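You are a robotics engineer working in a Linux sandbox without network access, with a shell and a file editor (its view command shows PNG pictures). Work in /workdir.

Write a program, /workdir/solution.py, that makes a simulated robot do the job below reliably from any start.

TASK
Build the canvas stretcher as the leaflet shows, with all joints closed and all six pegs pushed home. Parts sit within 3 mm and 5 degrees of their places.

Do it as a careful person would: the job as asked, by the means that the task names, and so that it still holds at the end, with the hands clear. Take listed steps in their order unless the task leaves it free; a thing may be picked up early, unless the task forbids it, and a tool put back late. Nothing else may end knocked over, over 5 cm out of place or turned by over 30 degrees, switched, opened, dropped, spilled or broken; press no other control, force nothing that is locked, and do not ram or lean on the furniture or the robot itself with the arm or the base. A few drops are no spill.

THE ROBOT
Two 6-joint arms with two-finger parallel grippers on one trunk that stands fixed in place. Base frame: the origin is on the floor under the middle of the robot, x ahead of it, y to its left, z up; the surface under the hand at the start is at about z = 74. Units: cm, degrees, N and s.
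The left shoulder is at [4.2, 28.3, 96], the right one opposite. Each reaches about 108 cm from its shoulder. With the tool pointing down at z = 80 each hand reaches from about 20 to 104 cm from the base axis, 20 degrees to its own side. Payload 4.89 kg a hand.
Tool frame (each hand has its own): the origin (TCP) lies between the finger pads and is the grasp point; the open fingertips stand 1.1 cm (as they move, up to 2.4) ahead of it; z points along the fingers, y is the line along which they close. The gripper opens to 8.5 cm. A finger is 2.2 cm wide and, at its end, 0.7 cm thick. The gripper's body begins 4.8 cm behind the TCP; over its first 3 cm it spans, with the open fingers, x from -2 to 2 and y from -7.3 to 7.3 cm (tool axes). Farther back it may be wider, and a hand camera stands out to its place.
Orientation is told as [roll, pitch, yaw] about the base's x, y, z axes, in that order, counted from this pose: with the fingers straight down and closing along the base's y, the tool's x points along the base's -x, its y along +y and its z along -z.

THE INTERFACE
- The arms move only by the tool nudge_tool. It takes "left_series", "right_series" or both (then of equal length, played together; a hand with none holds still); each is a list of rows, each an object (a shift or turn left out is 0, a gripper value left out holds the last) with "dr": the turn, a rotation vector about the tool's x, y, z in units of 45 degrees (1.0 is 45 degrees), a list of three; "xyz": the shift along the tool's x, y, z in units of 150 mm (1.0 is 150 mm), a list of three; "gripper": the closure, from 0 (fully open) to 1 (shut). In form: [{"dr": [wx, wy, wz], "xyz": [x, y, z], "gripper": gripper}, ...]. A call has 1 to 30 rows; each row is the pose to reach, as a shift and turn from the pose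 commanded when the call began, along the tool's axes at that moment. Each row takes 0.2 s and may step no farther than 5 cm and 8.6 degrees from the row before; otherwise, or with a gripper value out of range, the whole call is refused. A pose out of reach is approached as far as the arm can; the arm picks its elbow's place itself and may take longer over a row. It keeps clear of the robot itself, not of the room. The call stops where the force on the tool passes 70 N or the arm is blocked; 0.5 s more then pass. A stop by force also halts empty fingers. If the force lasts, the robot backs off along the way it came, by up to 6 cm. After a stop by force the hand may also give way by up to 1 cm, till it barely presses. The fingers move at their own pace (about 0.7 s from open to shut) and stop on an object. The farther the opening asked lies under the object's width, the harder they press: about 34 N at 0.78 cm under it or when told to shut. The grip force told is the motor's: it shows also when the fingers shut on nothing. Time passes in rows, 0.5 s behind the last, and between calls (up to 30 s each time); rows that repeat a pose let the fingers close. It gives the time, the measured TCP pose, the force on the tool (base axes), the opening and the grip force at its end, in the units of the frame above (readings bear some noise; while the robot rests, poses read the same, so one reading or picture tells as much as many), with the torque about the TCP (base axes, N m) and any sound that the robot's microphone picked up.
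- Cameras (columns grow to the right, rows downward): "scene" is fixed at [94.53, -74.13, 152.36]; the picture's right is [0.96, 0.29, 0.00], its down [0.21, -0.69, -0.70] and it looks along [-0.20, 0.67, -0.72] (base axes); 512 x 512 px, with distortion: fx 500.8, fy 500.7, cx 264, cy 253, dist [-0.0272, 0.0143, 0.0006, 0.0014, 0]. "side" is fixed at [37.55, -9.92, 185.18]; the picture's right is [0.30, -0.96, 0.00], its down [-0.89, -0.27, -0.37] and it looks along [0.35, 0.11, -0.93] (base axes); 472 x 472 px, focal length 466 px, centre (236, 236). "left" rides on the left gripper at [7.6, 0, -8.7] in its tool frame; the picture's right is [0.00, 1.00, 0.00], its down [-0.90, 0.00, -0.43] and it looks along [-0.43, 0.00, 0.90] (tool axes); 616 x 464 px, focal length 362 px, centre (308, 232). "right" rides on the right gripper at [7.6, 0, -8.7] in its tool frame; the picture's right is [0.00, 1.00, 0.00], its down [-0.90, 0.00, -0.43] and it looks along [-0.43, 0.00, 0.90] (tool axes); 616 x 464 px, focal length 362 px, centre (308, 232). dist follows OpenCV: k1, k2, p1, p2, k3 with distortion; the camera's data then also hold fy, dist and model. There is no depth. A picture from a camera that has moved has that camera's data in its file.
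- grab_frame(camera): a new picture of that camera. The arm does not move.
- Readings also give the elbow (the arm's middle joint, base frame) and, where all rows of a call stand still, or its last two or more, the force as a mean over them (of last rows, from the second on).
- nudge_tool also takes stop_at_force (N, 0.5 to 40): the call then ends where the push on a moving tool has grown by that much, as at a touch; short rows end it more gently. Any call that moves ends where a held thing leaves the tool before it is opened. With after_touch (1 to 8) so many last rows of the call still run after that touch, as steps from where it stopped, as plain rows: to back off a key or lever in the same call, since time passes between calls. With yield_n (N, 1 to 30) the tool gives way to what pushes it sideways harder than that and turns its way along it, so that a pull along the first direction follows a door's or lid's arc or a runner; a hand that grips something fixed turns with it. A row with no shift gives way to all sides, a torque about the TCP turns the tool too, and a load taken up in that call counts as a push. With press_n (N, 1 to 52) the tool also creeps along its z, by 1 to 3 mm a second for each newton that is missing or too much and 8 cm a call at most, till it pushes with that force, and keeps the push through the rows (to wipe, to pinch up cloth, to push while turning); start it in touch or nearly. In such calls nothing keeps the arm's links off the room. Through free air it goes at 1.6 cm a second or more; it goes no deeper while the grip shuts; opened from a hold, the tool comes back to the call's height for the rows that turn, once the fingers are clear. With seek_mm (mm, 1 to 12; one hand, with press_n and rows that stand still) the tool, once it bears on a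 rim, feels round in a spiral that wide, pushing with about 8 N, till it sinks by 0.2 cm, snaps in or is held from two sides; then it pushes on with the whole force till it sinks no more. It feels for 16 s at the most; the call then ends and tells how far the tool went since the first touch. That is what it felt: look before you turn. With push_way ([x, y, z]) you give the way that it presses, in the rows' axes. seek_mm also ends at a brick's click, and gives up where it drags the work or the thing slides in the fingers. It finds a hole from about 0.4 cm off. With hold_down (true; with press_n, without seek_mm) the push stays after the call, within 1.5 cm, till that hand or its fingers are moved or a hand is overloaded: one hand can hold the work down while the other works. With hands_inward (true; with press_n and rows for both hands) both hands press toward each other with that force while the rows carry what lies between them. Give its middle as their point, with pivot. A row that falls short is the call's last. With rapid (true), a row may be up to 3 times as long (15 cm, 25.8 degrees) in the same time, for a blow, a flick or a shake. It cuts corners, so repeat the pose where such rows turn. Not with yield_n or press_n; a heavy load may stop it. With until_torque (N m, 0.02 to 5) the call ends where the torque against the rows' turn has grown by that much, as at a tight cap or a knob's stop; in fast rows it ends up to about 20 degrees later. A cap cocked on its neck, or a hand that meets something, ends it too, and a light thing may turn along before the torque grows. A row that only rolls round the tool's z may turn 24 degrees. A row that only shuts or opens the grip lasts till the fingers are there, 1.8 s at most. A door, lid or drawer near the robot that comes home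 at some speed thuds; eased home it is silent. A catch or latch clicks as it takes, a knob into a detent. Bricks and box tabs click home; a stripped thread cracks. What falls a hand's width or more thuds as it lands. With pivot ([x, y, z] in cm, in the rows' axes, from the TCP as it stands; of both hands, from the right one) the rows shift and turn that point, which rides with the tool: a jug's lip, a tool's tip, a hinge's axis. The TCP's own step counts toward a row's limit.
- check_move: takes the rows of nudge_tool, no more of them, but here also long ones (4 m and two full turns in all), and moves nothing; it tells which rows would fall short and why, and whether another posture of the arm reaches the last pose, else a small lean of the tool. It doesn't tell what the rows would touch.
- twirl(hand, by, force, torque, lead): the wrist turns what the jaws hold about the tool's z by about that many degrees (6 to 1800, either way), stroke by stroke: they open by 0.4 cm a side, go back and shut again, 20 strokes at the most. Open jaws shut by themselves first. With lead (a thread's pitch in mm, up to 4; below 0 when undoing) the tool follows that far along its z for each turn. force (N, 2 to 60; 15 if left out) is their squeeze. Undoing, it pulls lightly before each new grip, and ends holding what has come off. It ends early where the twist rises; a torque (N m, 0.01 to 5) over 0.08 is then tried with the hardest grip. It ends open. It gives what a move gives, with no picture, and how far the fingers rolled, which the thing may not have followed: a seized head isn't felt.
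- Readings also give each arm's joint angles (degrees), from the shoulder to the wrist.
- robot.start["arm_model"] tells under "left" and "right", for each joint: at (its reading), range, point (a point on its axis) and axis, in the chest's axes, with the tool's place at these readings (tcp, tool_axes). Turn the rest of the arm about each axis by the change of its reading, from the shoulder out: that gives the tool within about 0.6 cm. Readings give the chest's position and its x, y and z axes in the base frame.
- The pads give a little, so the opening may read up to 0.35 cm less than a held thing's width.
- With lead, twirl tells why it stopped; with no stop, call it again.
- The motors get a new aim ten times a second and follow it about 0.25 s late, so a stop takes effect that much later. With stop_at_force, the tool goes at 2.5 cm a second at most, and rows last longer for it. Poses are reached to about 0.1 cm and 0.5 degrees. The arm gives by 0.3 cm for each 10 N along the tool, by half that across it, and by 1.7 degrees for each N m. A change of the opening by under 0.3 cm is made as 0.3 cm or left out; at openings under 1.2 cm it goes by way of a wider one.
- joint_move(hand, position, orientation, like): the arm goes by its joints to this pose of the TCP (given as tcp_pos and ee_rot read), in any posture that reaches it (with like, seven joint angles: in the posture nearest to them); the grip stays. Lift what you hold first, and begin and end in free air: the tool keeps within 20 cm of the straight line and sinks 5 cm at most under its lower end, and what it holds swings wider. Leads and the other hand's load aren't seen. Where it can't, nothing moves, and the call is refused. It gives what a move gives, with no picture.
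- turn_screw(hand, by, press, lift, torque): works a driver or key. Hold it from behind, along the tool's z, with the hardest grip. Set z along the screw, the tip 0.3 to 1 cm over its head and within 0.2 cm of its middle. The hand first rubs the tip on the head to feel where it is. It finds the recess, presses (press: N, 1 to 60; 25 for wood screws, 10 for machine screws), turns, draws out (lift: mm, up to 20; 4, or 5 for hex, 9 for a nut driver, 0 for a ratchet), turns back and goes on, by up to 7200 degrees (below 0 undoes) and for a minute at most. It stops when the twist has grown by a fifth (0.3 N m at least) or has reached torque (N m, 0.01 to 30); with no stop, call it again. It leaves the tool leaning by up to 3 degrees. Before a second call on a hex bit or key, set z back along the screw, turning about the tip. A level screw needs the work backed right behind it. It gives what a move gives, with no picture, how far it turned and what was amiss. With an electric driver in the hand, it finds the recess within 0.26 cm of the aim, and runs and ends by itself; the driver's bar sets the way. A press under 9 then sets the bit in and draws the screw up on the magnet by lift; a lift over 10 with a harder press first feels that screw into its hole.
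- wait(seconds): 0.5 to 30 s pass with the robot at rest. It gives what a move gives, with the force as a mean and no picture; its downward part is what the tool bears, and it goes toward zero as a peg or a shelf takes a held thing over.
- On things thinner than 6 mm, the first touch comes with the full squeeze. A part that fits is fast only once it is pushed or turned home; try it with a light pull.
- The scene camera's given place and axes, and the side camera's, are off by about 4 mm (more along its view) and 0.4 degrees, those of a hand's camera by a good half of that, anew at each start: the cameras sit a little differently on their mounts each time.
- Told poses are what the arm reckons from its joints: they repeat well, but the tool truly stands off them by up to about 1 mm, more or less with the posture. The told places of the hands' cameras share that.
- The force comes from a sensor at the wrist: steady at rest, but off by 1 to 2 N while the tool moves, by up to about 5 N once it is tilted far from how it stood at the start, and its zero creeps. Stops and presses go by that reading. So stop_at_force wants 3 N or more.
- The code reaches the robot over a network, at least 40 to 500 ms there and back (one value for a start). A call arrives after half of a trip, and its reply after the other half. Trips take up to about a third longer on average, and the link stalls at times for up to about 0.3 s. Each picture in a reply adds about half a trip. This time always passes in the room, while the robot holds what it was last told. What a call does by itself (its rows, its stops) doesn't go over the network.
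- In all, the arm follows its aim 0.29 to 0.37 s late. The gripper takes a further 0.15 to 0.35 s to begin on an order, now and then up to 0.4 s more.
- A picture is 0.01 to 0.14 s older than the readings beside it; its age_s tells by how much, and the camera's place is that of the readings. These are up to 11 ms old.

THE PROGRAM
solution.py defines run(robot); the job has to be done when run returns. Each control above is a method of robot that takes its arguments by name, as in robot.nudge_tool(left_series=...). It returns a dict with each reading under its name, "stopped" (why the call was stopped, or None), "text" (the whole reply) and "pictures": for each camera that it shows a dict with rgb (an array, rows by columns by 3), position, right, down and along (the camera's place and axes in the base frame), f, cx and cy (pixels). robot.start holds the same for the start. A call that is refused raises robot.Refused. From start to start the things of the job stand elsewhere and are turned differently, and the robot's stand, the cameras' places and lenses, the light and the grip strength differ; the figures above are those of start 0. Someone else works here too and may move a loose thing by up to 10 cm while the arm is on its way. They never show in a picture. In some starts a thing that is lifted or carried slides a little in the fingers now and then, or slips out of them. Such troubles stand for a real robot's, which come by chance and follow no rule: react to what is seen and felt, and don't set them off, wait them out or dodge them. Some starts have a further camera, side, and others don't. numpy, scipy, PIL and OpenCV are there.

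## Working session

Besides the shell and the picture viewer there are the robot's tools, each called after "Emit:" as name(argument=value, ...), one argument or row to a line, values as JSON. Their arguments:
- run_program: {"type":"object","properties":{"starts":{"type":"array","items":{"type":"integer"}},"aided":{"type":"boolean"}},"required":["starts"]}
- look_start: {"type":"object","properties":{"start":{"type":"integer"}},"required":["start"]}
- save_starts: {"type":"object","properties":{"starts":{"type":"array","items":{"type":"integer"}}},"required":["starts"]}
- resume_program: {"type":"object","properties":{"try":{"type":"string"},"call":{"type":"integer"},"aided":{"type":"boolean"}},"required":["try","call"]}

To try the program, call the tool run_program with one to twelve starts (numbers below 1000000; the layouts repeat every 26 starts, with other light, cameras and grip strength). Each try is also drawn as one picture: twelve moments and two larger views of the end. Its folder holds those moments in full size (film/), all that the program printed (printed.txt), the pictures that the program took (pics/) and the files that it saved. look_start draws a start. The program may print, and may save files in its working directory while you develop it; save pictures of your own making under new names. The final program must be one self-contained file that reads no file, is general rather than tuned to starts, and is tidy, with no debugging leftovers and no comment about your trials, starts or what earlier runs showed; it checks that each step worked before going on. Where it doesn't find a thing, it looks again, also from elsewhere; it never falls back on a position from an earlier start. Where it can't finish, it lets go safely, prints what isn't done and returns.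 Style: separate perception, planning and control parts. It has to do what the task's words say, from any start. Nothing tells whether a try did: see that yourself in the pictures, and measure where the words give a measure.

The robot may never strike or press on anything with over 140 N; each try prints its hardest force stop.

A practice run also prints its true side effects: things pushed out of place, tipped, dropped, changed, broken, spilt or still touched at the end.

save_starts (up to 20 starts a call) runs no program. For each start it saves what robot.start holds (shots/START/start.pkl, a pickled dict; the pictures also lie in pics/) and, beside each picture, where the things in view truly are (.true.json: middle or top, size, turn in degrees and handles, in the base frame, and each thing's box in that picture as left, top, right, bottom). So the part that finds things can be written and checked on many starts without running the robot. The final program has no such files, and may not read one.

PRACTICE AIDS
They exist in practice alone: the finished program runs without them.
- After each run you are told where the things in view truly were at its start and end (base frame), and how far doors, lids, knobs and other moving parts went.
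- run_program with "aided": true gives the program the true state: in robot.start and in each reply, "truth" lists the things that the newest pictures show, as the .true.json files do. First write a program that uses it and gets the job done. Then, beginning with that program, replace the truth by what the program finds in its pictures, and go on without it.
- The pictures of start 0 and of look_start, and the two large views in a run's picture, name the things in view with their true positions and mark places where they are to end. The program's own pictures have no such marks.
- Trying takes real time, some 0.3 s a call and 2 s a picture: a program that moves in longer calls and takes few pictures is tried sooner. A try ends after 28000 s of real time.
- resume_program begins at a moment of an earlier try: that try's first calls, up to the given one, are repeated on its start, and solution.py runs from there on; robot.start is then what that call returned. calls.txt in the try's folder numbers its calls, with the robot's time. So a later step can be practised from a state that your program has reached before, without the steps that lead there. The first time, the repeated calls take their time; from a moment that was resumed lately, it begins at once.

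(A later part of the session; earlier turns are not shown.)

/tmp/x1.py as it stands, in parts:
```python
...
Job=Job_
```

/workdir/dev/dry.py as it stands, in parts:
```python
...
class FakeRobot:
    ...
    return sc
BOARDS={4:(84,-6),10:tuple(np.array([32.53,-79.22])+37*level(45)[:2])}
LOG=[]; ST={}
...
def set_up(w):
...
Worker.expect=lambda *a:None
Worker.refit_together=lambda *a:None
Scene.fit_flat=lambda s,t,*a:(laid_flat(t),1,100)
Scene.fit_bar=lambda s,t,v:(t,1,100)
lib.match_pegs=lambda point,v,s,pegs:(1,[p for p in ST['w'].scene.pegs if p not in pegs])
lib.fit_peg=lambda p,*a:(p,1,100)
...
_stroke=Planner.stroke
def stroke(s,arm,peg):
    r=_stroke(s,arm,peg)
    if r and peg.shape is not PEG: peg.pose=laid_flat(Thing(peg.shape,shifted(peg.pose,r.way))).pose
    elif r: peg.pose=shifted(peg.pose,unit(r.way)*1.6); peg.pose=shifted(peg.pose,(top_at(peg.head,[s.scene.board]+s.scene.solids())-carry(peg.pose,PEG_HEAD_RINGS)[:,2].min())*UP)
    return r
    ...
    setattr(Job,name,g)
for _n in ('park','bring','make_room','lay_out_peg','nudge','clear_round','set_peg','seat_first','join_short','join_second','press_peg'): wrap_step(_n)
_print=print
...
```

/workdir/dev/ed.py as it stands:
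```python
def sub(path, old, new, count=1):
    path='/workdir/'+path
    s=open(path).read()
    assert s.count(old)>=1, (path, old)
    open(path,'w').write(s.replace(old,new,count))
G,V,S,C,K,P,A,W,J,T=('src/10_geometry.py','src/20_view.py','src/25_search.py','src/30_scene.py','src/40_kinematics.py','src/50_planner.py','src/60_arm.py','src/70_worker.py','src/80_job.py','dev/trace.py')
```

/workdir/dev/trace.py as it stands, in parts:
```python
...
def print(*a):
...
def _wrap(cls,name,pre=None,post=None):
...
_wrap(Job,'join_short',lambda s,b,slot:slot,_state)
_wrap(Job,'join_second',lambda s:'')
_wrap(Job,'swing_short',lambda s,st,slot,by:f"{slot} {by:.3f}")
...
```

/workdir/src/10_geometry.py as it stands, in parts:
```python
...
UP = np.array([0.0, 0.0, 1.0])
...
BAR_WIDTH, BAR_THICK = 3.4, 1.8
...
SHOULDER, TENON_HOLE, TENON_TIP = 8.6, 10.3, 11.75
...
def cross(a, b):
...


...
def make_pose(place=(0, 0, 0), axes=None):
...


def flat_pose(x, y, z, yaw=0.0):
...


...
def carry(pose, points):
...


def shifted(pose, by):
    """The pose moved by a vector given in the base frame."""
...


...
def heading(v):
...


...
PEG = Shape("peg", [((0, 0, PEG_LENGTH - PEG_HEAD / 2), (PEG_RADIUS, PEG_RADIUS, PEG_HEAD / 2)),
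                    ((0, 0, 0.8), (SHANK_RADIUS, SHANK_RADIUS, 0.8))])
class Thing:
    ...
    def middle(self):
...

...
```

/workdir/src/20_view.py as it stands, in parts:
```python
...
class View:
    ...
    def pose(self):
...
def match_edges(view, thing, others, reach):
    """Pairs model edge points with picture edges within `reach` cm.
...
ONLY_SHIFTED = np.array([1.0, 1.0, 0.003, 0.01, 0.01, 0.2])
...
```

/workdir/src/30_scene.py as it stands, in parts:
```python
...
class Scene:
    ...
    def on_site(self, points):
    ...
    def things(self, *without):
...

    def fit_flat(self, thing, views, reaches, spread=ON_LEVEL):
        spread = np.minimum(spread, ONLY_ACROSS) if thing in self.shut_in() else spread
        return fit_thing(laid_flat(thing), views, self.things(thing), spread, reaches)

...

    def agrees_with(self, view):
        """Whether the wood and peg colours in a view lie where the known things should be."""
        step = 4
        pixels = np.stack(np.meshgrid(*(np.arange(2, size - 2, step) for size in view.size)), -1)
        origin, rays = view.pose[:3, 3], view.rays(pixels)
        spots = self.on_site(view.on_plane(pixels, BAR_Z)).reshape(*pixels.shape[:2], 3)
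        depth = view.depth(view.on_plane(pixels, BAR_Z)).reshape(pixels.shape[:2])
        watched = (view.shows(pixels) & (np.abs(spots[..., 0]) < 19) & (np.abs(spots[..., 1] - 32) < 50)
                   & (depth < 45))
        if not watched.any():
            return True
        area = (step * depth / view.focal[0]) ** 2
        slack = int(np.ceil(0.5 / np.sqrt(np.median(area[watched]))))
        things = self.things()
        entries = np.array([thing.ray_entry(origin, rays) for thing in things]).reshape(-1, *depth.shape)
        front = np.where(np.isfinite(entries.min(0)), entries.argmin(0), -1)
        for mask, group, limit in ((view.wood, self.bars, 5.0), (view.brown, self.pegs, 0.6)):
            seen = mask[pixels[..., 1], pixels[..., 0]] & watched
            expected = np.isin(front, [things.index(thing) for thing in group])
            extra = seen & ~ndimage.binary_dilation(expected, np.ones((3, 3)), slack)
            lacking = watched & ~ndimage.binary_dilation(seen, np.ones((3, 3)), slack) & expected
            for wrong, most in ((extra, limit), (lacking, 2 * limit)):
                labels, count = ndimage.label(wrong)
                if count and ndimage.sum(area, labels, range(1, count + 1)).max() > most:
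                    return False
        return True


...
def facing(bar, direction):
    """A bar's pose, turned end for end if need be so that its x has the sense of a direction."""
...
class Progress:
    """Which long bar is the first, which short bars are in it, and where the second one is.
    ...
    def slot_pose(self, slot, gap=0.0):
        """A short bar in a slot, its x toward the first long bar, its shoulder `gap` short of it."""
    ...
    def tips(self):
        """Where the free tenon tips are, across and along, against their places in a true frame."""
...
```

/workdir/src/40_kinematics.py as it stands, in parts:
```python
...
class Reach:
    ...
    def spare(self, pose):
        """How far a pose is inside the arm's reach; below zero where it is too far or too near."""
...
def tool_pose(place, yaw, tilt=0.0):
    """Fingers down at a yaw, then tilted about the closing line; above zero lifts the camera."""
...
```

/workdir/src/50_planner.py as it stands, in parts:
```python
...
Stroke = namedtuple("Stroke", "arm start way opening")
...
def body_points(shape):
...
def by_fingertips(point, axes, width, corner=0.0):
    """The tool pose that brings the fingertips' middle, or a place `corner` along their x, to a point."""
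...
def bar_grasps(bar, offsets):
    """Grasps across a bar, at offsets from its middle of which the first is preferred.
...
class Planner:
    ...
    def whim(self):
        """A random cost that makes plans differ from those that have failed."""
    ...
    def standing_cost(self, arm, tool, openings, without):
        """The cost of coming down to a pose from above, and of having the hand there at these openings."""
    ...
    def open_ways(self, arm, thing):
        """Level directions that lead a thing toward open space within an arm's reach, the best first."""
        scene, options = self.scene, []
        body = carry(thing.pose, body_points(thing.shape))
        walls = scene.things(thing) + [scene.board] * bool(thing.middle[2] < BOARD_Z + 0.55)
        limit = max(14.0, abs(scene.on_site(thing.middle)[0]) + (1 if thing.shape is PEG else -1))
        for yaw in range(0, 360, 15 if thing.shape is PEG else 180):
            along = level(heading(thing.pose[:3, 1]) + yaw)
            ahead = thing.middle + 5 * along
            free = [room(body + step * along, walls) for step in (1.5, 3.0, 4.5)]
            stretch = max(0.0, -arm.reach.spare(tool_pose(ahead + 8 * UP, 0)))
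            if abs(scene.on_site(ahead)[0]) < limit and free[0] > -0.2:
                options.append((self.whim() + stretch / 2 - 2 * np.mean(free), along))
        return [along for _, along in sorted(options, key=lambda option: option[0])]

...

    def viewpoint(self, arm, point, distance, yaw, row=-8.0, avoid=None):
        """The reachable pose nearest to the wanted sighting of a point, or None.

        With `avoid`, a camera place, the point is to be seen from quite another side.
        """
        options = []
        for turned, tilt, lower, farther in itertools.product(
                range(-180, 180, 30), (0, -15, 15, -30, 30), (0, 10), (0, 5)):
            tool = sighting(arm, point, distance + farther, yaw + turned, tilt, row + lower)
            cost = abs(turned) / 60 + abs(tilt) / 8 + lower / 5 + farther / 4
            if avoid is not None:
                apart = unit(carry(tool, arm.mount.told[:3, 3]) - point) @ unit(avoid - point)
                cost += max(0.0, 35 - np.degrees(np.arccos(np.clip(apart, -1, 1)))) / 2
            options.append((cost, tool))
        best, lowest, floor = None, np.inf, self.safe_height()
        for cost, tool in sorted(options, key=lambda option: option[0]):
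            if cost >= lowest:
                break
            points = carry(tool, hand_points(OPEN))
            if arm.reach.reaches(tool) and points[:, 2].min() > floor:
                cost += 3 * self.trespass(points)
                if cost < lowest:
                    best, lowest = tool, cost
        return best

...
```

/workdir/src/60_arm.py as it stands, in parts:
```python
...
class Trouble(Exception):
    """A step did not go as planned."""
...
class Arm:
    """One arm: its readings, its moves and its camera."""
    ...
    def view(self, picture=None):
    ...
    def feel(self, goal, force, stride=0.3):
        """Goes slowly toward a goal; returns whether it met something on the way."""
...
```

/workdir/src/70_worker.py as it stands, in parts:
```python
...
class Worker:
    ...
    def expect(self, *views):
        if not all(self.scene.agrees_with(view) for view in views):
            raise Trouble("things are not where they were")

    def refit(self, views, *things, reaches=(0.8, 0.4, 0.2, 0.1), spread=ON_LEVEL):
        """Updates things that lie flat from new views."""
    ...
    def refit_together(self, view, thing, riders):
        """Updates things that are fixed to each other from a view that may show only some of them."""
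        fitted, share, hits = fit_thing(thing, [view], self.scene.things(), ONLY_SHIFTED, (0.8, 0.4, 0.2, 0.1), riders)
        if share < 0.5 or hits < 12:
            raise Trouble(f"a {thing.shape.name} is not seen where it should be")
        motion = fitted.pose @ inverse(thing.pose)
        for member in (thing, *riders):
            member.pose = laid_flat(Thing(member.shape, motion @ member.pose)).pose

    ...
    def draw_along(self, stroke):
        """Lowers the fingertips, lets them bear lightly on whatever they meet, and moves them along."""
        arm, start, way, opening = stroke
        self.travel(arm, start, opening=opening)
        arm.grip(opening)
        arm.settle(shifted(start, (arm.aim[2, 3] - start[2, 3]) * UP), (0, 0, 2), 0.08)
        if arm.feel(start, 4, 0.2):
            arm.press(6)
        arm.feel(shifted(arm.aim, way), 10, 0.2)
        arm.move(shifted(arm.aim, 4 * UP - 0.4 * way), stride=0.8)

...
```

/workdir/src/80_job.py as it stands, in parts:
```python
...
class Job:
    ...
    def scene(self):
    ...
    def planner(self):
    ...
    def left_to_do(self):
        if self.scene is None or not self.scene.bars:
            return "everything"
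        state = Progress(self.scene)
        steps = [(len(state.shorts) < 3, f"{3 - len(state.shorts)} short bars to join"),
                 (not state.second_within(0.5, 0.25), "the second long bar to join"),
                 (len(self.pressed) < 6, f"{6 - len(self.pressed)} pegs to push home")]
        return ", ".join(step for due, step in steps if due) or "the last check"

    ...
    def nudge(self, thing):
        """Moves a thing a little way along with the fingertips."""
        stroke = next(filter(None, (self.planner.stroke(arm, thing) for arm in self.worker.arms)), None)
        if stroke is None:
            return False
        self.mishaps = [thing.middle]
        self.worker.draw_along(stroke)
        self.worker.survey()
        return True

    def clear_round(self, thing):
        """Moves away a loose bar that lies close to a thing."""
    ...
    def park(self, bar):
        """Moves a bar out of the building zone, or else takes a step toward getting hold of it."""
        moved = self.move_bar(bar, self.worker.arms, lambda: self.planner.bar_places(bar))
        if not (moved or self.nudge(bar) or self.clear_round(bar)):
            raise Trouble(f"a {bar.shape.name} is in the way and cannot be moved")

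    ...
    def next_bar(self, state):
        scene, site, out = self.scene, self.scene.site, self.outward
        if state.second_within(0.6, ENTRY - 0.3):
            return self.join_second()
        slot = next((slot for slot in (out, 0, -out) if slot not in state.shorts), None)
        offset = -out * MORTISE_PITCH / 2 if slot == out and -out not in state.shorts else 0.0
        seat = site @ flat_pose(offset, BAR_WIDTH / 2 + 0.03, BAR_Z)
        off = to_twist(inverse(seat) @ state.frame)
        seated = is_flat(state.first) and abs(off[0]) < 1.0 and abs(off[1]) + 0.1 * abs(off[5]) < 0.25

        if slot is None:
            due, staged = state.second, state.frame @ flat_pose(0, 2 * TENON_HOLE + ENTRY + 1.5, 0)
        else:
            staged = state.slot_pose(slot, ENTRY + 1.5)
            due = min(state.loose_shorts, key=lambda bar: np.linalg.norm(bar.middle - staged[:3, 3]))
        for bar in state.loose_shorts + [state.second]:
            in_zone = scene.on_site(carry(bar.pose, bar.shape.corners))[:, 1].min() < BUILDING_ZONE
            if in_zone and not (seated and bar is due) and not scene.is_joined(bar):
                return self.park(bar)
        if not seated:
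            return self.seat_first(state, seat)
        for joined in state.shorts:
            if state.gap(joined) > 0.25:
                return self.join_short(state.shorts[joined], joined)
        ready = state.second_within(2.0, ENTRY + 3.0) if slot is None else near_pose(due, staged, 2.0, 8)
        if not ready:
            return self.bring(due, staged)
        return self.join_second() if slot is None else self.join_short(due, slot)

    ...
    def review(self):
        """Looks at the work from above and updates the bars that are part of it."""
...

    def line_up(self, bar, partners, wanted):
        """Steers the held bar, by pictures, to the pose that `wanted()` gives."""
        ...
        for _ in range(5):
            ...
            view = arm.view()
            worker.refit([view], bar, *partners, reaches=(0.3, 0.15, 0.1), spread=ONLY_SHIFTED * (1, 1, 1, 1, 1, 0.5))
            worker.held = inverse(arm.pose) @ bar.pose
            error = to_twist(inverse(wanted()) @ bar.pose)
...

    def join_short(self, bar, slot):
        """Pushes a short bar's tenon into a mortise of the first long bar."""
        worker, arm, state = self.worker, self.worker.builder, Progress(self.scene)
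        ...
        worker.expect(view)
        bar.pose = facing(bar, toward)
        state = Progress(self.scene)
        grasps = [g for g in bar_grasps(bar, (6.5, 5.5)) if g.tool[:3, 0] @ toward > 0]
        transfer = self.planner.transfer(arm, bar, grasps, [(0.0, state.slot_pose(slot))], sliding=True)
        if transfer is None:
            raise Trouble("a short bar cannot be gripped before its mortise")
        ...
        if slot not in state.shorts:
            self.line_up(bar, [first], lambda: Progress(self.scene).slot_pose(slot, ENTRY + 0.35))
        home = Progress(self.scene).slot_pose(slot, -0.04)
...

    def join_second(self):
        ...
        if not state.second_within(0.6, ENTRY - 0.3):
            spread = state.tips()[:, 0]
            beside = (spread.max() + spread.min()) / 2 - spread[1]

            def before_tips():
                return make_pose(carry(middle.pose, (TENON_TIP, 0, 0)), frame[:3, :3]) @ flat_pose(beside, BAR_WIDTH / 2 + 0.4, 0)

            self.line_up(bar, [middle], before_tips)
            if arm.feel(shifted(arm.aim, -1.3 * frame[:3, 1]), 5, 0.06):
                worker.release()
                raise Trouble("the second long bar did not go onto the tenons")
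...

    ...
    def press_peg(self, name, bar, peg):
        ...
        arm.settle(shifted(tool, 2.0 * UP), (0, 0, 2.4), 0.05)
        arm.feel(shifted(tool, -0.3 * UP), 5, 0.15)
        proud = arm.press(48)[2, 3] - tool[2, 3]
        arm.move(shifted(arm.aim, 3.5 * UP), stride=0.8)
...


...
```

View /workdir/view/a.png

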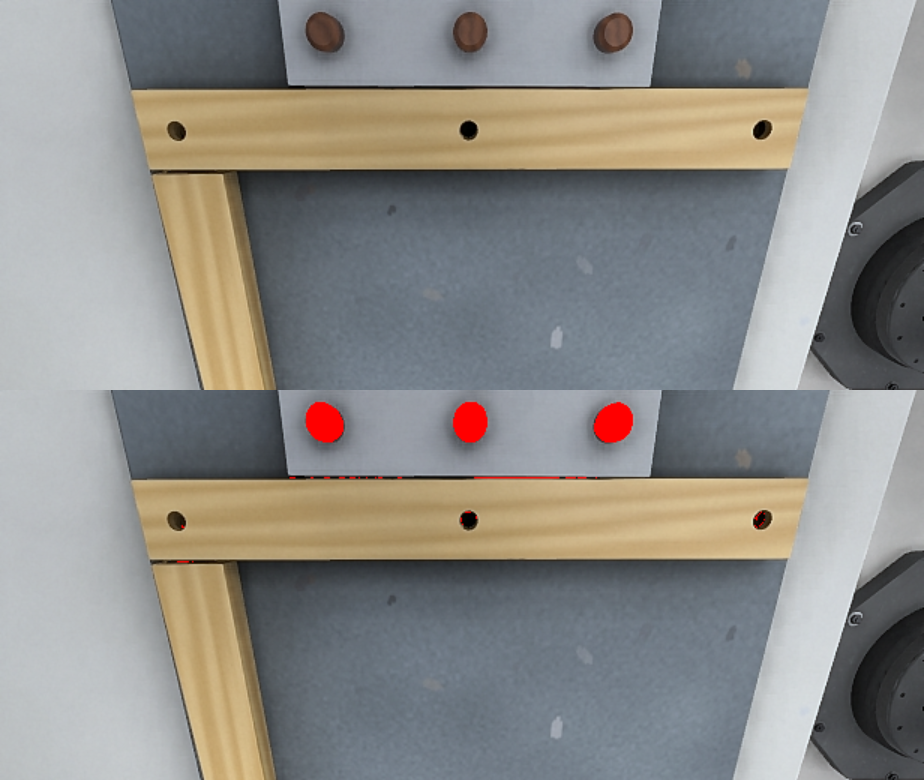

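```bash
cd /workdir/dev; cat > /tmp/e.py <<'E'
from ed import *
sub(C,'''    def agrees_with(self, view):
        """Whether the wood and peg colours in a view lie where the known things should be."""''','''    def agrees_with(self, view, tolerance=1.0):
        """Whether the wood and peg colours in a view lie where the known things should be."""''')
sub(C,'''        for mask, group, limit in ((view.wood, self.bars, 5.0), (view.brown, self.pegs, 0.6)):
''','''        brown = ndimage.binary_opening(view.brown, np.ones((4, 4)))
        for mask, group, limit in ((view.wood, self.bars, 5.0 * tolerance), (brown, self.pegs, 0.6 * tolerance)):
''')
sub(C,'''    def fit_flat(self''','''    def in_sight(self, things, view):
        """Whether a view shows enough of the things' edges to fit them."""
        return sum(match_edges(view, thing, self.things(thing), 0.1)[4] for thing in things) >= 18

    def fit_flat(self''')
sub(W,"self.scene.agrees_with(view) for view","self.scene.agrees_with(view, 1 + self.planner.variety) for view")
sub(W,'''that may show only some of them."""
''','''that may show only some of them."""
        if not self.scene.in_sight([thing, *riders], view):
            return
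''')
sub(J,'''            worker.refit([view], bar, *partners, reaches=(0.3, 0.15, 0.1), spread=ONLY_SHIFTED * (1, 1, 1, 1, 1, 0.5))
''','''            shown = [bar, partner] if self.scene.in_sight([partner], view) else [bar]
            worker.refit([view], *shown, reaches=(0.3, 0.15, 0.1), spread=ONLY_SHIFTED * (1, 1, 1, 1, 1, 0.5))
''')
sub(J,"def line_up(self, bar, partners, wanted)","def line_up(self, bar, partner, wanted)")
sub(J,"self.line_up(bar, [first], ","self.line_up(bar, first, ")
sub(J,"self.line_up(bar, [middle], ","self.line_up(bar, middle, ")
sub(J,'''        for joined in state.shorts:
            if state.gap(joined) > 0.25:
                return self.join_short(state.shorts[joined], joined)
''','''        if any(state.gap(joined) > 0.3 and self.close_gap(state, joined) for joined in state.shorts):
            return
''')
sub(J,'''    def join_short(self, bar, slot):
''','''    def grip_short(self, state, bar, slot):
        """Plans a grip on a short bar from which the hand's camera sees its tenon go into a mortise."""
        toward = -state.frame[:3, 1]
        bar.pose = facing(bar, toward)
        grasps = [grasp for grasp in bar_grasps(bar, (6.5, 5.5)) if grasp.tool[:3, 0] @ toward > 0]
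        return self.planner.transfer(self.worker.builder, bar, grasps, [(0.0, state.slot_pose(slot))], sliding=True)

    def close_gap(self, state, slot):
        """Pushes a short bar that stands out of its mortise back in. False if there is no way."""
        bar = state.shorts[slot]
        if self.grip_short(state, bar, slot):
            self.join_short(bar, slot)
            return True
        stroke = self.planner.stroke(self.worker.builder, bar, [-state.frame[:3, 1]], state.gap(slot))
        if stroke is not None:
            self.worker.draw_along(stroke)
            self.review()
        return stroke is not None

    def join_short(self, bar, slot):
''')
sub(J,'''        bar.pose = facing(bar, toward)
        state = Progress(self.scene)
        grasps = [g for g in bar_grasps(bar, (6.5, 5.5)) if g.tool[:3, 0] @ toward > 0]
        transfer = self.planner.transfer(arm, bar, grasps, [(0.0, state.slot_pose(slot))], sliding=True)
''','''        state = Progress(self.scene)
        transfer = self.grip_short(state, bar, slot)
''')
sub(J,'''            spread = state.tips()[:, 0]
            beside = (spread.max() + spread.min()) / 2 - spread[1]

            def before_tips():
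                return make_pose(carry(middle.pose, (TENON_TIP, 0, 0)), frame[:3, :3]) @ flat_pose(beside, BAR_WIDTH / 2 + 0.4, 0)

            self.line_up(bar, middle, before_tips)
            if arm.feel(shifted(arm.aim, -1.3 * frame[:3, 1]), 5, 0.06):
''','''            across, along = (state.tips() - state.tips()[1]).T
            offset = flat_pose((across.max() + across.min()) / 2, BAR_WIDTH / 2 + 0.4 + along.max(), 0)
            self.line_up(bar, middle, lambda: make_pose(carry(middle.pose, (TENON_TIP, 0, 0)), frame[:3, :3]) @ offset)
            if arm.feel(shifted(arm.aim, -(1.3 + along.max()) * frame[:3, 1]), 5, 0.06):
''')
sub(J,'''        stroke = next(filter(None, (self.planner.stroke(arm, thing) for arm in self.worker.arms)), None)
''','''        planner, length = self.planner, 3.0 if thing.shape is PEG else 6.0
        strokes = (planner.stroke(arm, thing, planner.open_ways(arm, thing), length) for arm in self.worker.arms)
        stroke = next(filter(None, strokes), None)
''')
sub(J,'''        arm.feel(shifted(tool, -0.3 * UP), 5, 0.15)
''','''        if not arm.feel(shifted(tool, -0.7 * UP), 5, 0.15):
            raise Trouble("no peg is felt where one was set")
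''')
s=open('/workdir/'+P).read()
a=s.index('    def stroke('); b=s.index('    def viewpoint(')
s=s[:a]+'''    def stroke(self, arm, thing, ways, length):
        """A stroke of the fingertips that moves a thing by a length along one of the ways, or None.

        The fingertips push from behind the thing, or, where they cannot get there, bear on its top.
        They are spread for a bar's side, and shut for its end or for a peg.
        """
        is_peg = thing.shape is PEG
        moved = [thing] + [peg for peg in self.scene.pegs if np.linalg.norm(peg.middle - thing.middle) < 2.5]
        body, centre = carry(thing.pose, body_points(thing.shape)), thing.head if is_peg else thing.middle
        for on_top, along in itertools.product((False, True), ways):
            if on_top and is_peg and abs(along @ thing.pose[:3, 2]) > 0.5:
                continue
            broadside = not is_peg and abs(along @ thing.pose[:3, 0]) < 0.5
            opening, spins, aside = (5.0, (0, 180), 2.0) if broadside else (0.0, (0, 180, 90, -90), 0.5)
            gap = 0.0 if on_top else 1.7 - ((body - centre) @ along).min()
            height = thing.bounds[1][2] - 0.4 if on_top else max(thing.bounds[0][2], thing.middle[2] - 0.8) + 0.2
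            way = (length + 1.1 * (not on_top)) * along
            for tilt, spin, side in itertools.product((0, -20, 20, -33, 33), spins, (0, -aside, aside)):
                axes = tool_pose((0, 0, 0), heading(along) + spin, tilt)[:3, :3]
                point = centre * (1, 1, 0) - gap * along + side * cross(UP, along) + height * UP
                start = by_fingertips(point, axes, opening, -1.1 * np.sign(tilt and axes[2, 0]))
                checks = [(start, moved * on_top), (shifted(start, way / 2), moved), (shifted(start, way), moved)]
                if all(self.standing_cost(arm, pose, (opening,), without) < np.inf for pose, without in checks):
                    return Stroke(arm, start, way, opening)
        return None

'''+s[b:]
open('/workdir/'+P,'w').write(s)
sub(W,"arm.feel(shifted(arm.aim, way), 10, 0.2)","arm.feel(shifted(arm.aim, way), 8, 0.12)")
sub(T,"'make_room',","'make_room',") 
sub(T,"_wrap(Job,'join_second'","_wrap(Job,'close_gap',lambda s,st,slot:f'{slot} {st.gap(slot):.2f}')\n_wrap(Job,'join_second'")
sub('dev/dry.py',"def stroke(s,arm,peg):\n    r=_stroke(s,arm,peg)","def stroke(s,arm,peg,*a):\n    r=_stroke(s,arm,peg,*a)")
sub('dev/dry.py',"Worker.refit_together=lambda *a:None","Worker.refit_together=lambda *a:None\nScene.in_sight=lambda *a:True\n_feel=Arm.feel\nArm.feel=lambda s,g,f,*a:_feel(s,g,f,*a) or ST['step']=='press_peg'")
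E
PYTHONPATH=.:$PYTHONPATH python /tmp/e.py; cat > /tmp/t.py <<'E'
from dry import *
import dry
n=19; dry.RNG=np.random.default_rng(n); ST.update(n=n,warn=[],calls=0,time=0,step='',rate=0,slip=False,count={})
job=Job(FakeRobot(n)); ST['w']=job.worker; job.worker.set_up(); sc=job.scene; arm=job.worker.builder; pl=job.planner
T=things('024_start19',47); sc.rack.pose=T[0].pose; sc.bars=T[1:6]; sc.pegs=T[6:]
st=Progress(sc); bar=st.shorts[1]
for g in (0,1,1.5):
    bar.pose=shifted(bar.pose,(0,g,0))
    s=dry._stroke(pl,arm,bar,[-st.frame[:3,1]],st.gap(1)); print(st.gap(1),s and (s.start[:3,3],s.start[:3,2],s.way))
E
PYTHONPATH=.:$PYTHONPATH python /tmp/t.py; python dry.py 19 10 4
```

```text
0.24130514691191252 (array([101.621,  -7.689,  77.837]), array([ 0.545,  0.004, -0.839]), array([ 0.009, -1.341, -0.   ]))
1.2412804769393375 (array([101.621,  -6.689,  77.837]), array([ 0.545,  0.004, -0.839]), array([ 0.016, -2.341, -0.   ]))
2.7412434719804715 (array([101.621,  -5.189,  77.837]), array([ 0.545,  0.004, -0.839]), array([ 0.027, -3.841, -0.   ]))
19 FAIL 3 short bars to join, the second long bar to join, 6 pegs to push home cpu 15 {'park': 6, 'nudge': 5} {'a short bar is in the way and cannot be moved': 12} []
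10 OK cpu 9 {'park': 1} {} []
4 FAIL 1 pegs to push home cpu 18 {'lay_out_peg': 1, 'park': 1} {'no peg can be brought to the next hole': 12} []
```

```bash
cd /workdir/dev; sed -n 19,34p /tmp/dry_19.txt; echo; grep -n -v "take" /tmp/dry_4.txt | sed -n 1,50p | cut -c1-100 | tail -32
```

```text
    take right long bar [ 82.4 -28.8  75.8] -> [ 82.4 -31.8  75.8] cost 2.8 lean 0 w 3.4
 > bring [103.1  27.1  75.8]
 > park [103.1  27.1  75.8]
 > nudge [103.1  27.1  75.8]
 > bring [96.  26.7 75.8]
 > park [96.  26.7 75.8]
 > nudge [96.  26.7 75.8]
 > bring [102.   27.   75.8]
 > park [102.   27.   75.8]
 > nudge [102.   27.   75.8]
 > bring [94.9 26.7 75.8]
 > park [94.9 26.7 75.8]
 > nudge [94.9 26.7 75.8]
 > bring [100.9  27.   75.8]
 > park [100.9  27.   75.8]
 > nudge [100.9  27.   75.8]

26: > lay_out_peg [ 87.5 -48.9  74.7]
27: > nudge [ 87.5 -48.9  74.7]
28: > clear_round [ 87.5 -48.9  74.7]
29: > seat_first
30: > bring [ 84.  -25.   75.8]
32: > set_peg [ 87.5 -48.9  74.7]
33: > make_room [ 87.5 -48.9  74.7]
34: > lay_out_peg [ 87.5 -48.9  74.7]
35: > nudge [ 87.5 -48.9  74.7]
36: > clear_round [ 87.5 -48.9  74.7]
37: > seat_first
39: > set_peg [ 87.5 -48.9  74.7]
40: > make_room [ 87.5 -48.9  74.7]
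41: > lay_out_peg [ 87.5 -48.9  74.7]
42: > nudge [ 87.5 -48.9  74.7]
43: > clear_round [ 87.5 -48.9  74.7]
44: > bring [68.8 21.5 75.8]
46: > set_peg [ 87.5 -48.9  74.7]
47: > make_room [ 87.5 -48.9  74.7]
48: > lay_out_peg [ 87.5 -48.9  74.7]
49: > nudge [ 87.5 -48.9  74.7]
50: > clear_round [ 87.5 -48.9  74.7]
51: > join_short [ 90.6 -21.8  75.8]
53: > set_peg [ 87.5 -48.9  74.7]
54: > make_room [ 87.5 -48.9  74.7]
55: > lay_out_peg [ 87.5 -48.9  74.7]
56: > nudge [ 87.5 -48.9  74.7]
57: > clear_round [ 87.5 -48.9  74.7]
58: > seat_first
60: > set_peg [ 87.5 -48.9  74.7]
61: > make_room [ 87.5 -48.9  74.7]
62: > lay_out_peg [ 87.5 -48.9  74.7]
```

```bash
cd /workdir/dev; sed -n 3,50p ../runs/018_start4/printed.txt | cut -c1-170 | grep -v "·"; cat > /tmp/t.py <<'E'
from lib import *
for n in range(26):
    T=data.things(n)
    print(n,[t['centre'] for t in T if 'board' in t['name']],[(t['centre'],t['tilt']) for t in T if 'peg' in t['name'] and (t['tilt']>8 or t['centre'][2]<76.2)])
E
PYTHONPATH=.:$PYTHONPATH python /tmp/t.py
```

```text
  19 > survey 
  58   < calibrate #27 left True [-0.042  0.062 -0.077 -0.023 -0.294  0.052] [78.58 29.98 75.80 yaw 92.14]
  58 < survey #27 
          peg rack[83.98 -37.98 76.60 yaw -0.06]
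          long bar[82.21 -2.41 75.80 yaw 119.17]
          long bar[84.00 -25.00 75.80 yaw -0.05]
          short bar[78.59 30.02 75.80 yaw 92.10]
          short bar[68.81 21.55 75.80 yaw 88.98]
          short bar[97.52 32.37 75.80 yaw 57.46]
          [ 86.2 -29.1  76.3]/0 [ 95.9 -31.4  76.3]/0 [70.8 -9.9 76.3]/0 [ 74.8 -41.1  76.3]/0 [ 87.5 -48.9  74.7]/90 [ 94.4 -51.4  74.7]/90
  58 > set_peg peg rack
  63   < inspect #29 right peg [[ 95.88 -31.41  76.3 ] axis [-0.  0.  1.]] err [-0.02 -0.01 -0.  ] tilt 0
  67   < take #29 right w 1.37 open 3.0 cost 0.2 at [ 95.89 -31.41  79.18] yaw -90 lean 0 F [0.  0.4 0.3]
  70   held peg #30 tip moved [-0.003  0.006  0.002] axis [0.008 0.    0.   ]
  78 > set_peg peg rack
  82   < inspect #32 right peg [[70.9 -9.9 76.3] axis [-0.  0.  1.]] err [-0.  0.  0.] tilt 0
  86   < take #32 right w 1.37 open 3.0 cost 0.0 at [70.88 -9.86 79.15] yaw 15 lean 0 F [0.4 0.4 0.5]
  89   held peg #33 tip moved [-0.025 -0.006  0.002] axis [ 0.009 -0.     0.   ]
  97 > set_peg peg rack
 101   < inspect #35 right peg [[ 86.22 -29.1   76.3 ] axis [-0. -0.  1.]] err [ 0.02 -0.    0.  ] tilt 0
 109   < take #35 right w 1.37 open 3.0 cost 0.6 at [ 86.28 -29.12  79.09] yaw 90 lean 0 F [-0.1  0.4  0. ]
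 112   held peg #36 tip moved [-0.059  0.01   0.001] axis [0.011 0.    0.   ]
 120 > set_peg peg rack
 124   < inspect #38 right peg [[ 74.9  -41.02  76.3 ] axis [-0.  0.  1.]] err [-0.   -0.02  0.  ] tilt 0
 133   < take #38 right w 1.37 open 3.0 cost 3.8 at [ 74.67 -41.03  79.32] yaw -0 lean 12 F [-0.2  0.8 -0.3]
 136   held peg #39 tip moved [-0.04   0.013  0.013] axis [ 0.011  0.    -0.002]
 144 > set_peg peg rack
 148   < inspect #41 right peg [[ 87.47 -48.93  74.7 ] axis [-0.49  0.87 -0.  ]] err [-0.03 -0.03 -0.  ] tilt 90
 160   < take #41 right w 1.37 open 3.0 cost 2.9 at [ 86.47 -47.16  76.68] yaw -241 lean 45 F [ 1.5 -0.5 -1.3]
 163   held peg #42 tip moved [-0.023 -0.008  0.025] axis [-0.002 -0.     0.002]
 171 > set_peg peg rack[ 89.981 -40.596  76.6  ]
 175   < inspect #44 right peg [[ 94.32 -51.35  74.7 ] axis [ 0.  1. -0.]] err [ 0.02 -0.05 -0.  ] tilt 90
 180   < take #44 right w 1.37 open 3.0 cost 0.4 at [ 94.34 -49.14  76.59] yaw 90 lean 50 F [ 2.5 -1.5 -1.2]
 183   held peg #45 tip moved [-0.103  0.01   0.073] axis [-0.009  0.     0.007]
 192   held peg #46 tip moved [ 0.001 -0.003  0.003] axis [-0.005 -0.     0.004]
 200 > park long bar[82.21 -2.41 75.80 yaw 119.17]
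 202   < inspect #47 right long bar [82.21 -2.41 75.80 yaw 119.21] err [ 0.01 -0.01  0.  ] tilt 0
 214   < take #47 right w 3.38 open 5.4 cost 1.0 at [82.19 -2.4  77.49] yaw -241 lean 0 F [ 0.   0.7 -0.4]
 219   < put_down #47 [83.96 2.44 75.80 yaw 180.00]
 219 > seat_first [84.00 -25.00 75.80 yaw -0.05][77.31 -31.83 75.80 yaw -0.00]
 219   > bring long bar[84.00 -25.00 75.80 yaw -0.05]
 222     < inspect #48 right long bar [83.96 -25.01 75.80 yaw -0.05] err [-0.04 -0.01  0.  ] tilt 0
 230     < take #48 right w 3.38 open 5.4 cost 1.9 at [ 80.89 -25.02  77.5 ] yaw -0 lean 0 F [ 0.   0.6 -0.2]
 235     < put_down #48 [77.31 -28.83 75.80 yaw -0.00]
 235 > seat_first [77.36 -28.83 75.80 yaw 0.20][77.31 -31.83 75.80 yaw -0.00]
 238   < inspect #49 right long bar [77.46 -28.81 75.80 yaw 0.36] err [-0.04 -0.01 -0.  ] tilt 0
 243   < take #50 right w 3.38 open 5.4 cost 2.8 at [ 73.48 -28.78  77.47] yaw 1 lean 0 F [-0.8  0.8  2.4]
0 [[79.0, -1.0, 75.3]] []
1 [[79.0, -1.0, 75.3]] []
2 [[79.0, -1.0, 75.3]] []
3 [[79.0, -1.0, 75.3]] []
4 [] [([87.5, -48.9, 74.7], 90), ([94.3, -51.3, 74.7], 90)]
5 [] [([81.2, -51.0, 75.4], 0), ([95.6, -36.4, 75.4], 0)]
6 [] []
7 [] []
8 [[79.0, -1.0, 75.3]] [([95.9, -26.7, 75.4], 0)]
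9 [[79.0, -1.0, 75.3]] []
10 [] []
11 [[79.0, -1.0, 75.3]] [([73.7, -29.6, 76.3], 180)]
12 [[84.0, -6.0, 75.3]] [([67.2, -26.2, 75.4], 0), ([81.2, -57.6, 74.7], 90)]
13 [[79.0, -6.0, 75.3]] []
14 [[79.0, -1.0, 75.3]] []
15 [[79.0, -6.0, 75.3]] [([77.9, -53.1, 74.7], 90)]
16 [] []
17 [] [([62.1, -12.5, 75.4], 0)]
18 [[79.0, -6.0, 75.3]] []
19 [[89.0, -1.0, 75.3]] []
20 [[79.0, -1.0, 75.3]] []
21 [[84.0, -1.0, 75.3]] [([72.0, -41.8, 76.3], 180)]
22 [[79.0, -1.0, 75.3]] []
23 [[79.0, -1.0, 75.3]] [([62.1, -18.8, 75.4], 0)]
24 [[79.0, -6.0, 75.3]] [([95.9, -42.5, 75.4], 0)]
25 [[79.0, -1.0, 75.3]] [([72.2, -45.7, 75.4], 0)]
```

```bash
cd /workdir/dev; cat > /tmp/e.py <<'E'
from ed import *
sub('dev/dry.py',"4:(84,-6)","4:(84,-1)")
sub(J,"if not (moved or self.nudge(bar) or self.clear_round(bar)):","if not (moved or self.clear_round(bar) or self.nudge(bar)):")
sub(P,'''        limit = max(14.0, abs(scene.on_site(thing.middle)[0]) + (1 if thing.shape is PEG else -1))
''','''        limit = max(14.0, abs(scene.on_site(thing.middle)[0]) + (1 if thing.shape is PEG else -1))

        def stretch(point):
            return max(0.0, -arm.reach.spare(tool_pose(point + 8 * UP, 0)))

''')
sub(P,'''            stretch = max(0.0, -arm.reach.spare(tool_pose(ahead + 8 * UP, 0)))
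            if abs(scene.on_site(ahead)[0]) < limit and free[0] > -0.2:
                options.append((self.whim() + stretch / 2 - 2 * np.mean(free), along))
''','''            if abs(scene.on_site(ahead)[0]) < limit and free[0] > -0.2 and stretch(ahead) < stretch(thing.middle) + 2:
                options.append((self.whim() + stretch(ahead) / 2 - 2 * np.mean(free), along))
''')
E
PYTHONPATH=.:$PYTHONPATH python /tmp/e.py; (python dry.py $(seq 0 2 25) > /tmp/d1.txt 2>&1 &  python dry.py $(seq 1 2 25) > /tmp/d2.txt 2>&1; wait); cat /tmp/d1.txt /tmp/d2.txt | sort -n | cut -c1-200
```

```text
0 OK cpu 9 {'park': 1} {} []
1 OK cpu 9 {'park': 1} {} []
2 OK cpu 9 {'park': 1} {} []
3 OK cpu 9 {} {} []
4 OK cpu 9 {'lay_out_peg': 1, 'park': 1} {} []
5 OK cpu 9 {'park': 2, 'nudge': 1} {} []
6 OK cpu 9 {} {} []
7 OK cpu 10 {'park': 2, 'nudge': 1} {} []
8 OK cpu 9 {} {} []
9 OK cpu 9 {} {} []
10 OK cpu 10 {'park': 1} {} []
11 OK cpu 10 {'lay_out_peg': 1, 'park': 1} {} []
12 OK cpu 9 {'park': 2} {} []
13 OK cpu 9 {} {} []
14 OK cpu 9 {} {} []
15 OK cpu 9 {'park': 1} {} []
16 OK cpu 9 {'park': 1} {} []
17 OK cpu 8 {} {} []
18 OK cpu 9 {'park': 2} {} []
19 OK cpu 10 {'park': 3, 'nudge': 1, 'clear_round': 1} {} []
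20 OK cpu 10 {'park': 1} {} []
21 OK cpu 10 {'lay_out_peg': 1, 'park': 1} {} []
22 OK cpu 9 {} {} []
23 OK cpu 9 {} {} []
24 OK cpu 10 {'park': 1} {} []
25 OK cpu 9 {'park': 1} {} []
```

```bash
cd /workdir/dev; (python dry.py -s 0.3 $(seq 26 2 77) > /tmp/d1.txt 2>&1 &  python dry.py -s 0.3 $(seq 27 2 77) > /tmp/d2.txt 2>&1; wait); cat /tmp/d1.txt /tmp/d2.txt | sort -n | cut -c1-200
```

```text
26 OK cpu 16 {'lay_out_peg': 2, 'park': 1, 'nudge': 1} {'slip': 9} []
27 OK cpu 13 {'lay_out_peg': 1, 'park': 1, 'nudge': 1} {'slip': 8} []
28 OK cpu 16 {'lay_out_peg': 6, 'park': 1} {'slip': 9} []
29 OK cpu 13 {'lay_out_peg': 2, 'nudge': 1} {'slip': 6} []
30 OK cpu 12 {'lay_out_peg': 1, 'park': 2} {'slip': 4} []
31 OK cpu 11 {'lay_out_peg': 1, 'park': 3, 'nudge': 1} {'slip': 4} []
32 OK cpu 11 {'lay_out_peg': 1} {'slip': 4} []
33 OK cpu 14 {'make_room': 1, 'park': 2, 'nudge': 1} {'slip': 7} []
34 OK cpu 12 {'nudge': 8, 'lay_out_peg': 2} {'slip': 7} []
35 OK cpu 16 {'lay_out_peg': 6, 'nudge': 1, 'make_room': 1} {'slip': 9} []
36 OK cpu 19 {'lay_out_peg': 3, 'park': 1} {'slip': 12} []
37 OK cpu 20 {'make_room': 1, 'lay_out_peg': 10, 'park': 1} {'slip': 15} []
38 OK cpu 21 {'lay_out_peg': 8, 'park': 3, 'nudge': 1, 'clear_round': 1} {'slip': 14} ['LOAD HITS clear_round [81.   2.3 78.9]']
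39 OK cpu 13 {'lay_out_peg': 2} {'slip': 8} []
40 OK cpu 14 {'lay_out_peg': 2, 'make_room': 1} {'slip': 7} []
41 OK cpu 16 {'lay_out_peg': 3, 'park': 1, 'nudge': 1} {'slip': 8} []
42 OK cpu 12 {'park': 1} {'slip': 5} []
43 OK cpu 12 {'lay_out_peg': 2} {'slip': 7} []
44 OK cpu 14 {'park': 3, 'lay_out_peg': 2} {'slip': 7} []
45 OK cpu 12 {'park': 3, 'nudge': 1, 'clear_round': 1, 'make_room': 1} {'slip': 3} []
46 OK cpu 26 {'lay_out_peg': 11, 'park': 1, 'nudge': 1} {'slip': 22} []
47 OK cpu 11 {'lay_out_peg': 2, 'park': 1} {'slip': 5} []
48 OK cpu 17 {'lay_out_peg': 3} {'slip': 10} []
49 FAIL 3 short bars to join, the second long bar to join, 6 pegs to push home cpu 27 {'nudge': 43} {'slip': 2} []
50 OK cpu 22 {'park': 1, 'lay_out_peg': 7} {'slip': 18} ['LOAD HITS bring [79.1 11.  78.7]', 'LOAD HITS bring [78.5  9.9 78.7]']
51 OK cpu 11 {'park': 3, 'nudge': 1} {'slip': 4} []
52 OK cpu 22 {'lay_out_peg': 6, 'park': 2} {'slip': 17} []
53 OK cpu 21 {'lay_out_peg': 5, 'park': 2, 'nudge': 2} {'slip': 13} []
54 OK cpu 16 {'lay_out_peg': 2, 'park': 2, 'nudge': 1} {'slip': 12} []
55 OK cpu 16 {'lay_out_peg': 4, 'nudge': 1} {'slip': 10} []
56 OK cpu 12 {'lay_out_peg': 3, 'park': 1} {'slip': 5} []
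57 OK cpu 14 {'park': 2, 'nudge': 1, 'lay_out_peg': 1} {'slip': 7} ['LOAD HITS bring [76.1  8.8 78.7]']
58 OK cpu 14 {'lay_out_peg': 3} {'slip': 5} []
59 OK cpu 23 {'lay_out_peg': 7, 'park': 2, 'nudge': 2} {'slip': 17} []
60 OK cpu 24 {'make_room': 3, 'lay_out_peg': 7, 'nudge': 2} {'slip': 16} []
61 OK cpu 16 {'nudge': 1, 'lay_out_peg': 3} {'slip': 9} []
62 OK cpu 12 {'park': 1} {'slip': 4} ['LOAD HITS bring [ 69.2 -47.1  78.7]']
63 OK cpu 16 {'lay_out_peg': 3, 'nudge': 2, 'park': 1} {'slip': 7} []
64 OK cpu 16 {'lay_out_peg': 3, 'park': 2} {'slip': 8} ['LOAD HITS bring [78.7 -9.4 78.7]']
65 OK cpu 12 {'lay_out_peg': 1} {'slip': 4} []
66 OK cpu 19 {'lay_out_peg': 4, 'nudge': 1} {'slip': 10} []
67 OK cpu 12 {'lay_out_peg': 1, 'park': 1} {'slip': 5} ['LOAD HITS bring [ 79.3 -35.4  78.7]']
68 OK cpu 13 {'park': 1, 'lay_out_peg': 1} {'slip': 6} []
69 OK cpu 19 {'lay_out_peg': 3} {'slip': 13} []
70 OK cpu 12 {'park': 6, 'nudge': 1} {'slip': 7} ['LOAD HITS park [ 85.2 -10.5  78.7]']
71 OK cpu 18 {'lay_out_peg': 2, 'park': 7, 'nudge': 3, 'clear_round': 1} {'slip': 11} []
72 OK cpu 16 {'lay_out_peg': 3, 'park': 3} {'slip': 10} []
73 OK cpu 19 {'lay_out_peg': 6, 'park': 1} {'slip': 9} []
74 OK cpu 9 {} {'slip': 3} []
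75 OK cpu 18 {'lay_out_peg': 8} {'slip': 11} []
76 OK cpu 28 {'lay_out_peg': 8, 'park': 3, 'nudge': 1, 'clear_round': 1} {'slip': 23} ['LOAD HITS clear_round [77.2  3.3 78.7]']
77 OK cpu 13 {'lay_out_peg': 2, 'park': 1} {'slip': 6} []
```

```bash
cd /workdir; ls; wc -l src/*.py dev/*.py; cat dev/build.sh; ls runs | tail -30
```

```text
__pycache__
dev
pics
runs
shots
solution.py
src
start0
view
    15 src/00_head.py
   213 src/10_geometry.py
   316 src/20_view.py
   298 src/25_search.py
   195 src/30_scene.py
    70 src/40_kinematics.py
   367 src/50_planner.py
   118 src/60_arm.py
   295 src/70_worker.py
   477 src/80_job.py
    47 dev/base.py
     7 dev/data.py
   145 dev/dry.py
    16 dev/e1.py
    28 dev/e2.py
    14 dev/e3.py
    24 dev/e4.py
    29 dev/e5.py
    33 dev/e6.py
    21 dev/e7.py
     6 dev/ed.py
    50 dev/lib.py
    24 dev/mont.py
    25 dev/ortho.py
    18 dev/res.py
    13 dev/sv.py
    22 dev/t1.py
    15 dev/t10.py
    14 dev/t11.py
     8 dev/t2.py
    12 dev/t3.py
     8 dev/t4.py
    20 dev/t5.py
    23 dev/t6.py
    14 dev/t7.py
    23 dev/t8.py
    10 dev/t9.py
     7 dev/test_core.py
    85 dev/trace.py
    32 dev/why.py
    26 dev/x.py
  3183 total
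#!/bin/bash
# build.sh [extra files]: joins src/* and the extras into solution.py
cd /workdir; cat src/*.py "$@" > solution.py; python3 -m py_compile solution.py && wc -l solution.py
011_start19
011_start21
011_start4
013_start0
013_start1
013_start2
014_start10
014_start11
014_start12
014_start19
014_start4
014_start9
015_start9
016_start10
017_start9
018_start10
018_start11
018_start12
018_start14
018_start15
018_start19
018_start21
018_start4
018_start9
019_start19
020_start19
021_start19
022_start19
023_start19
024_start19
```

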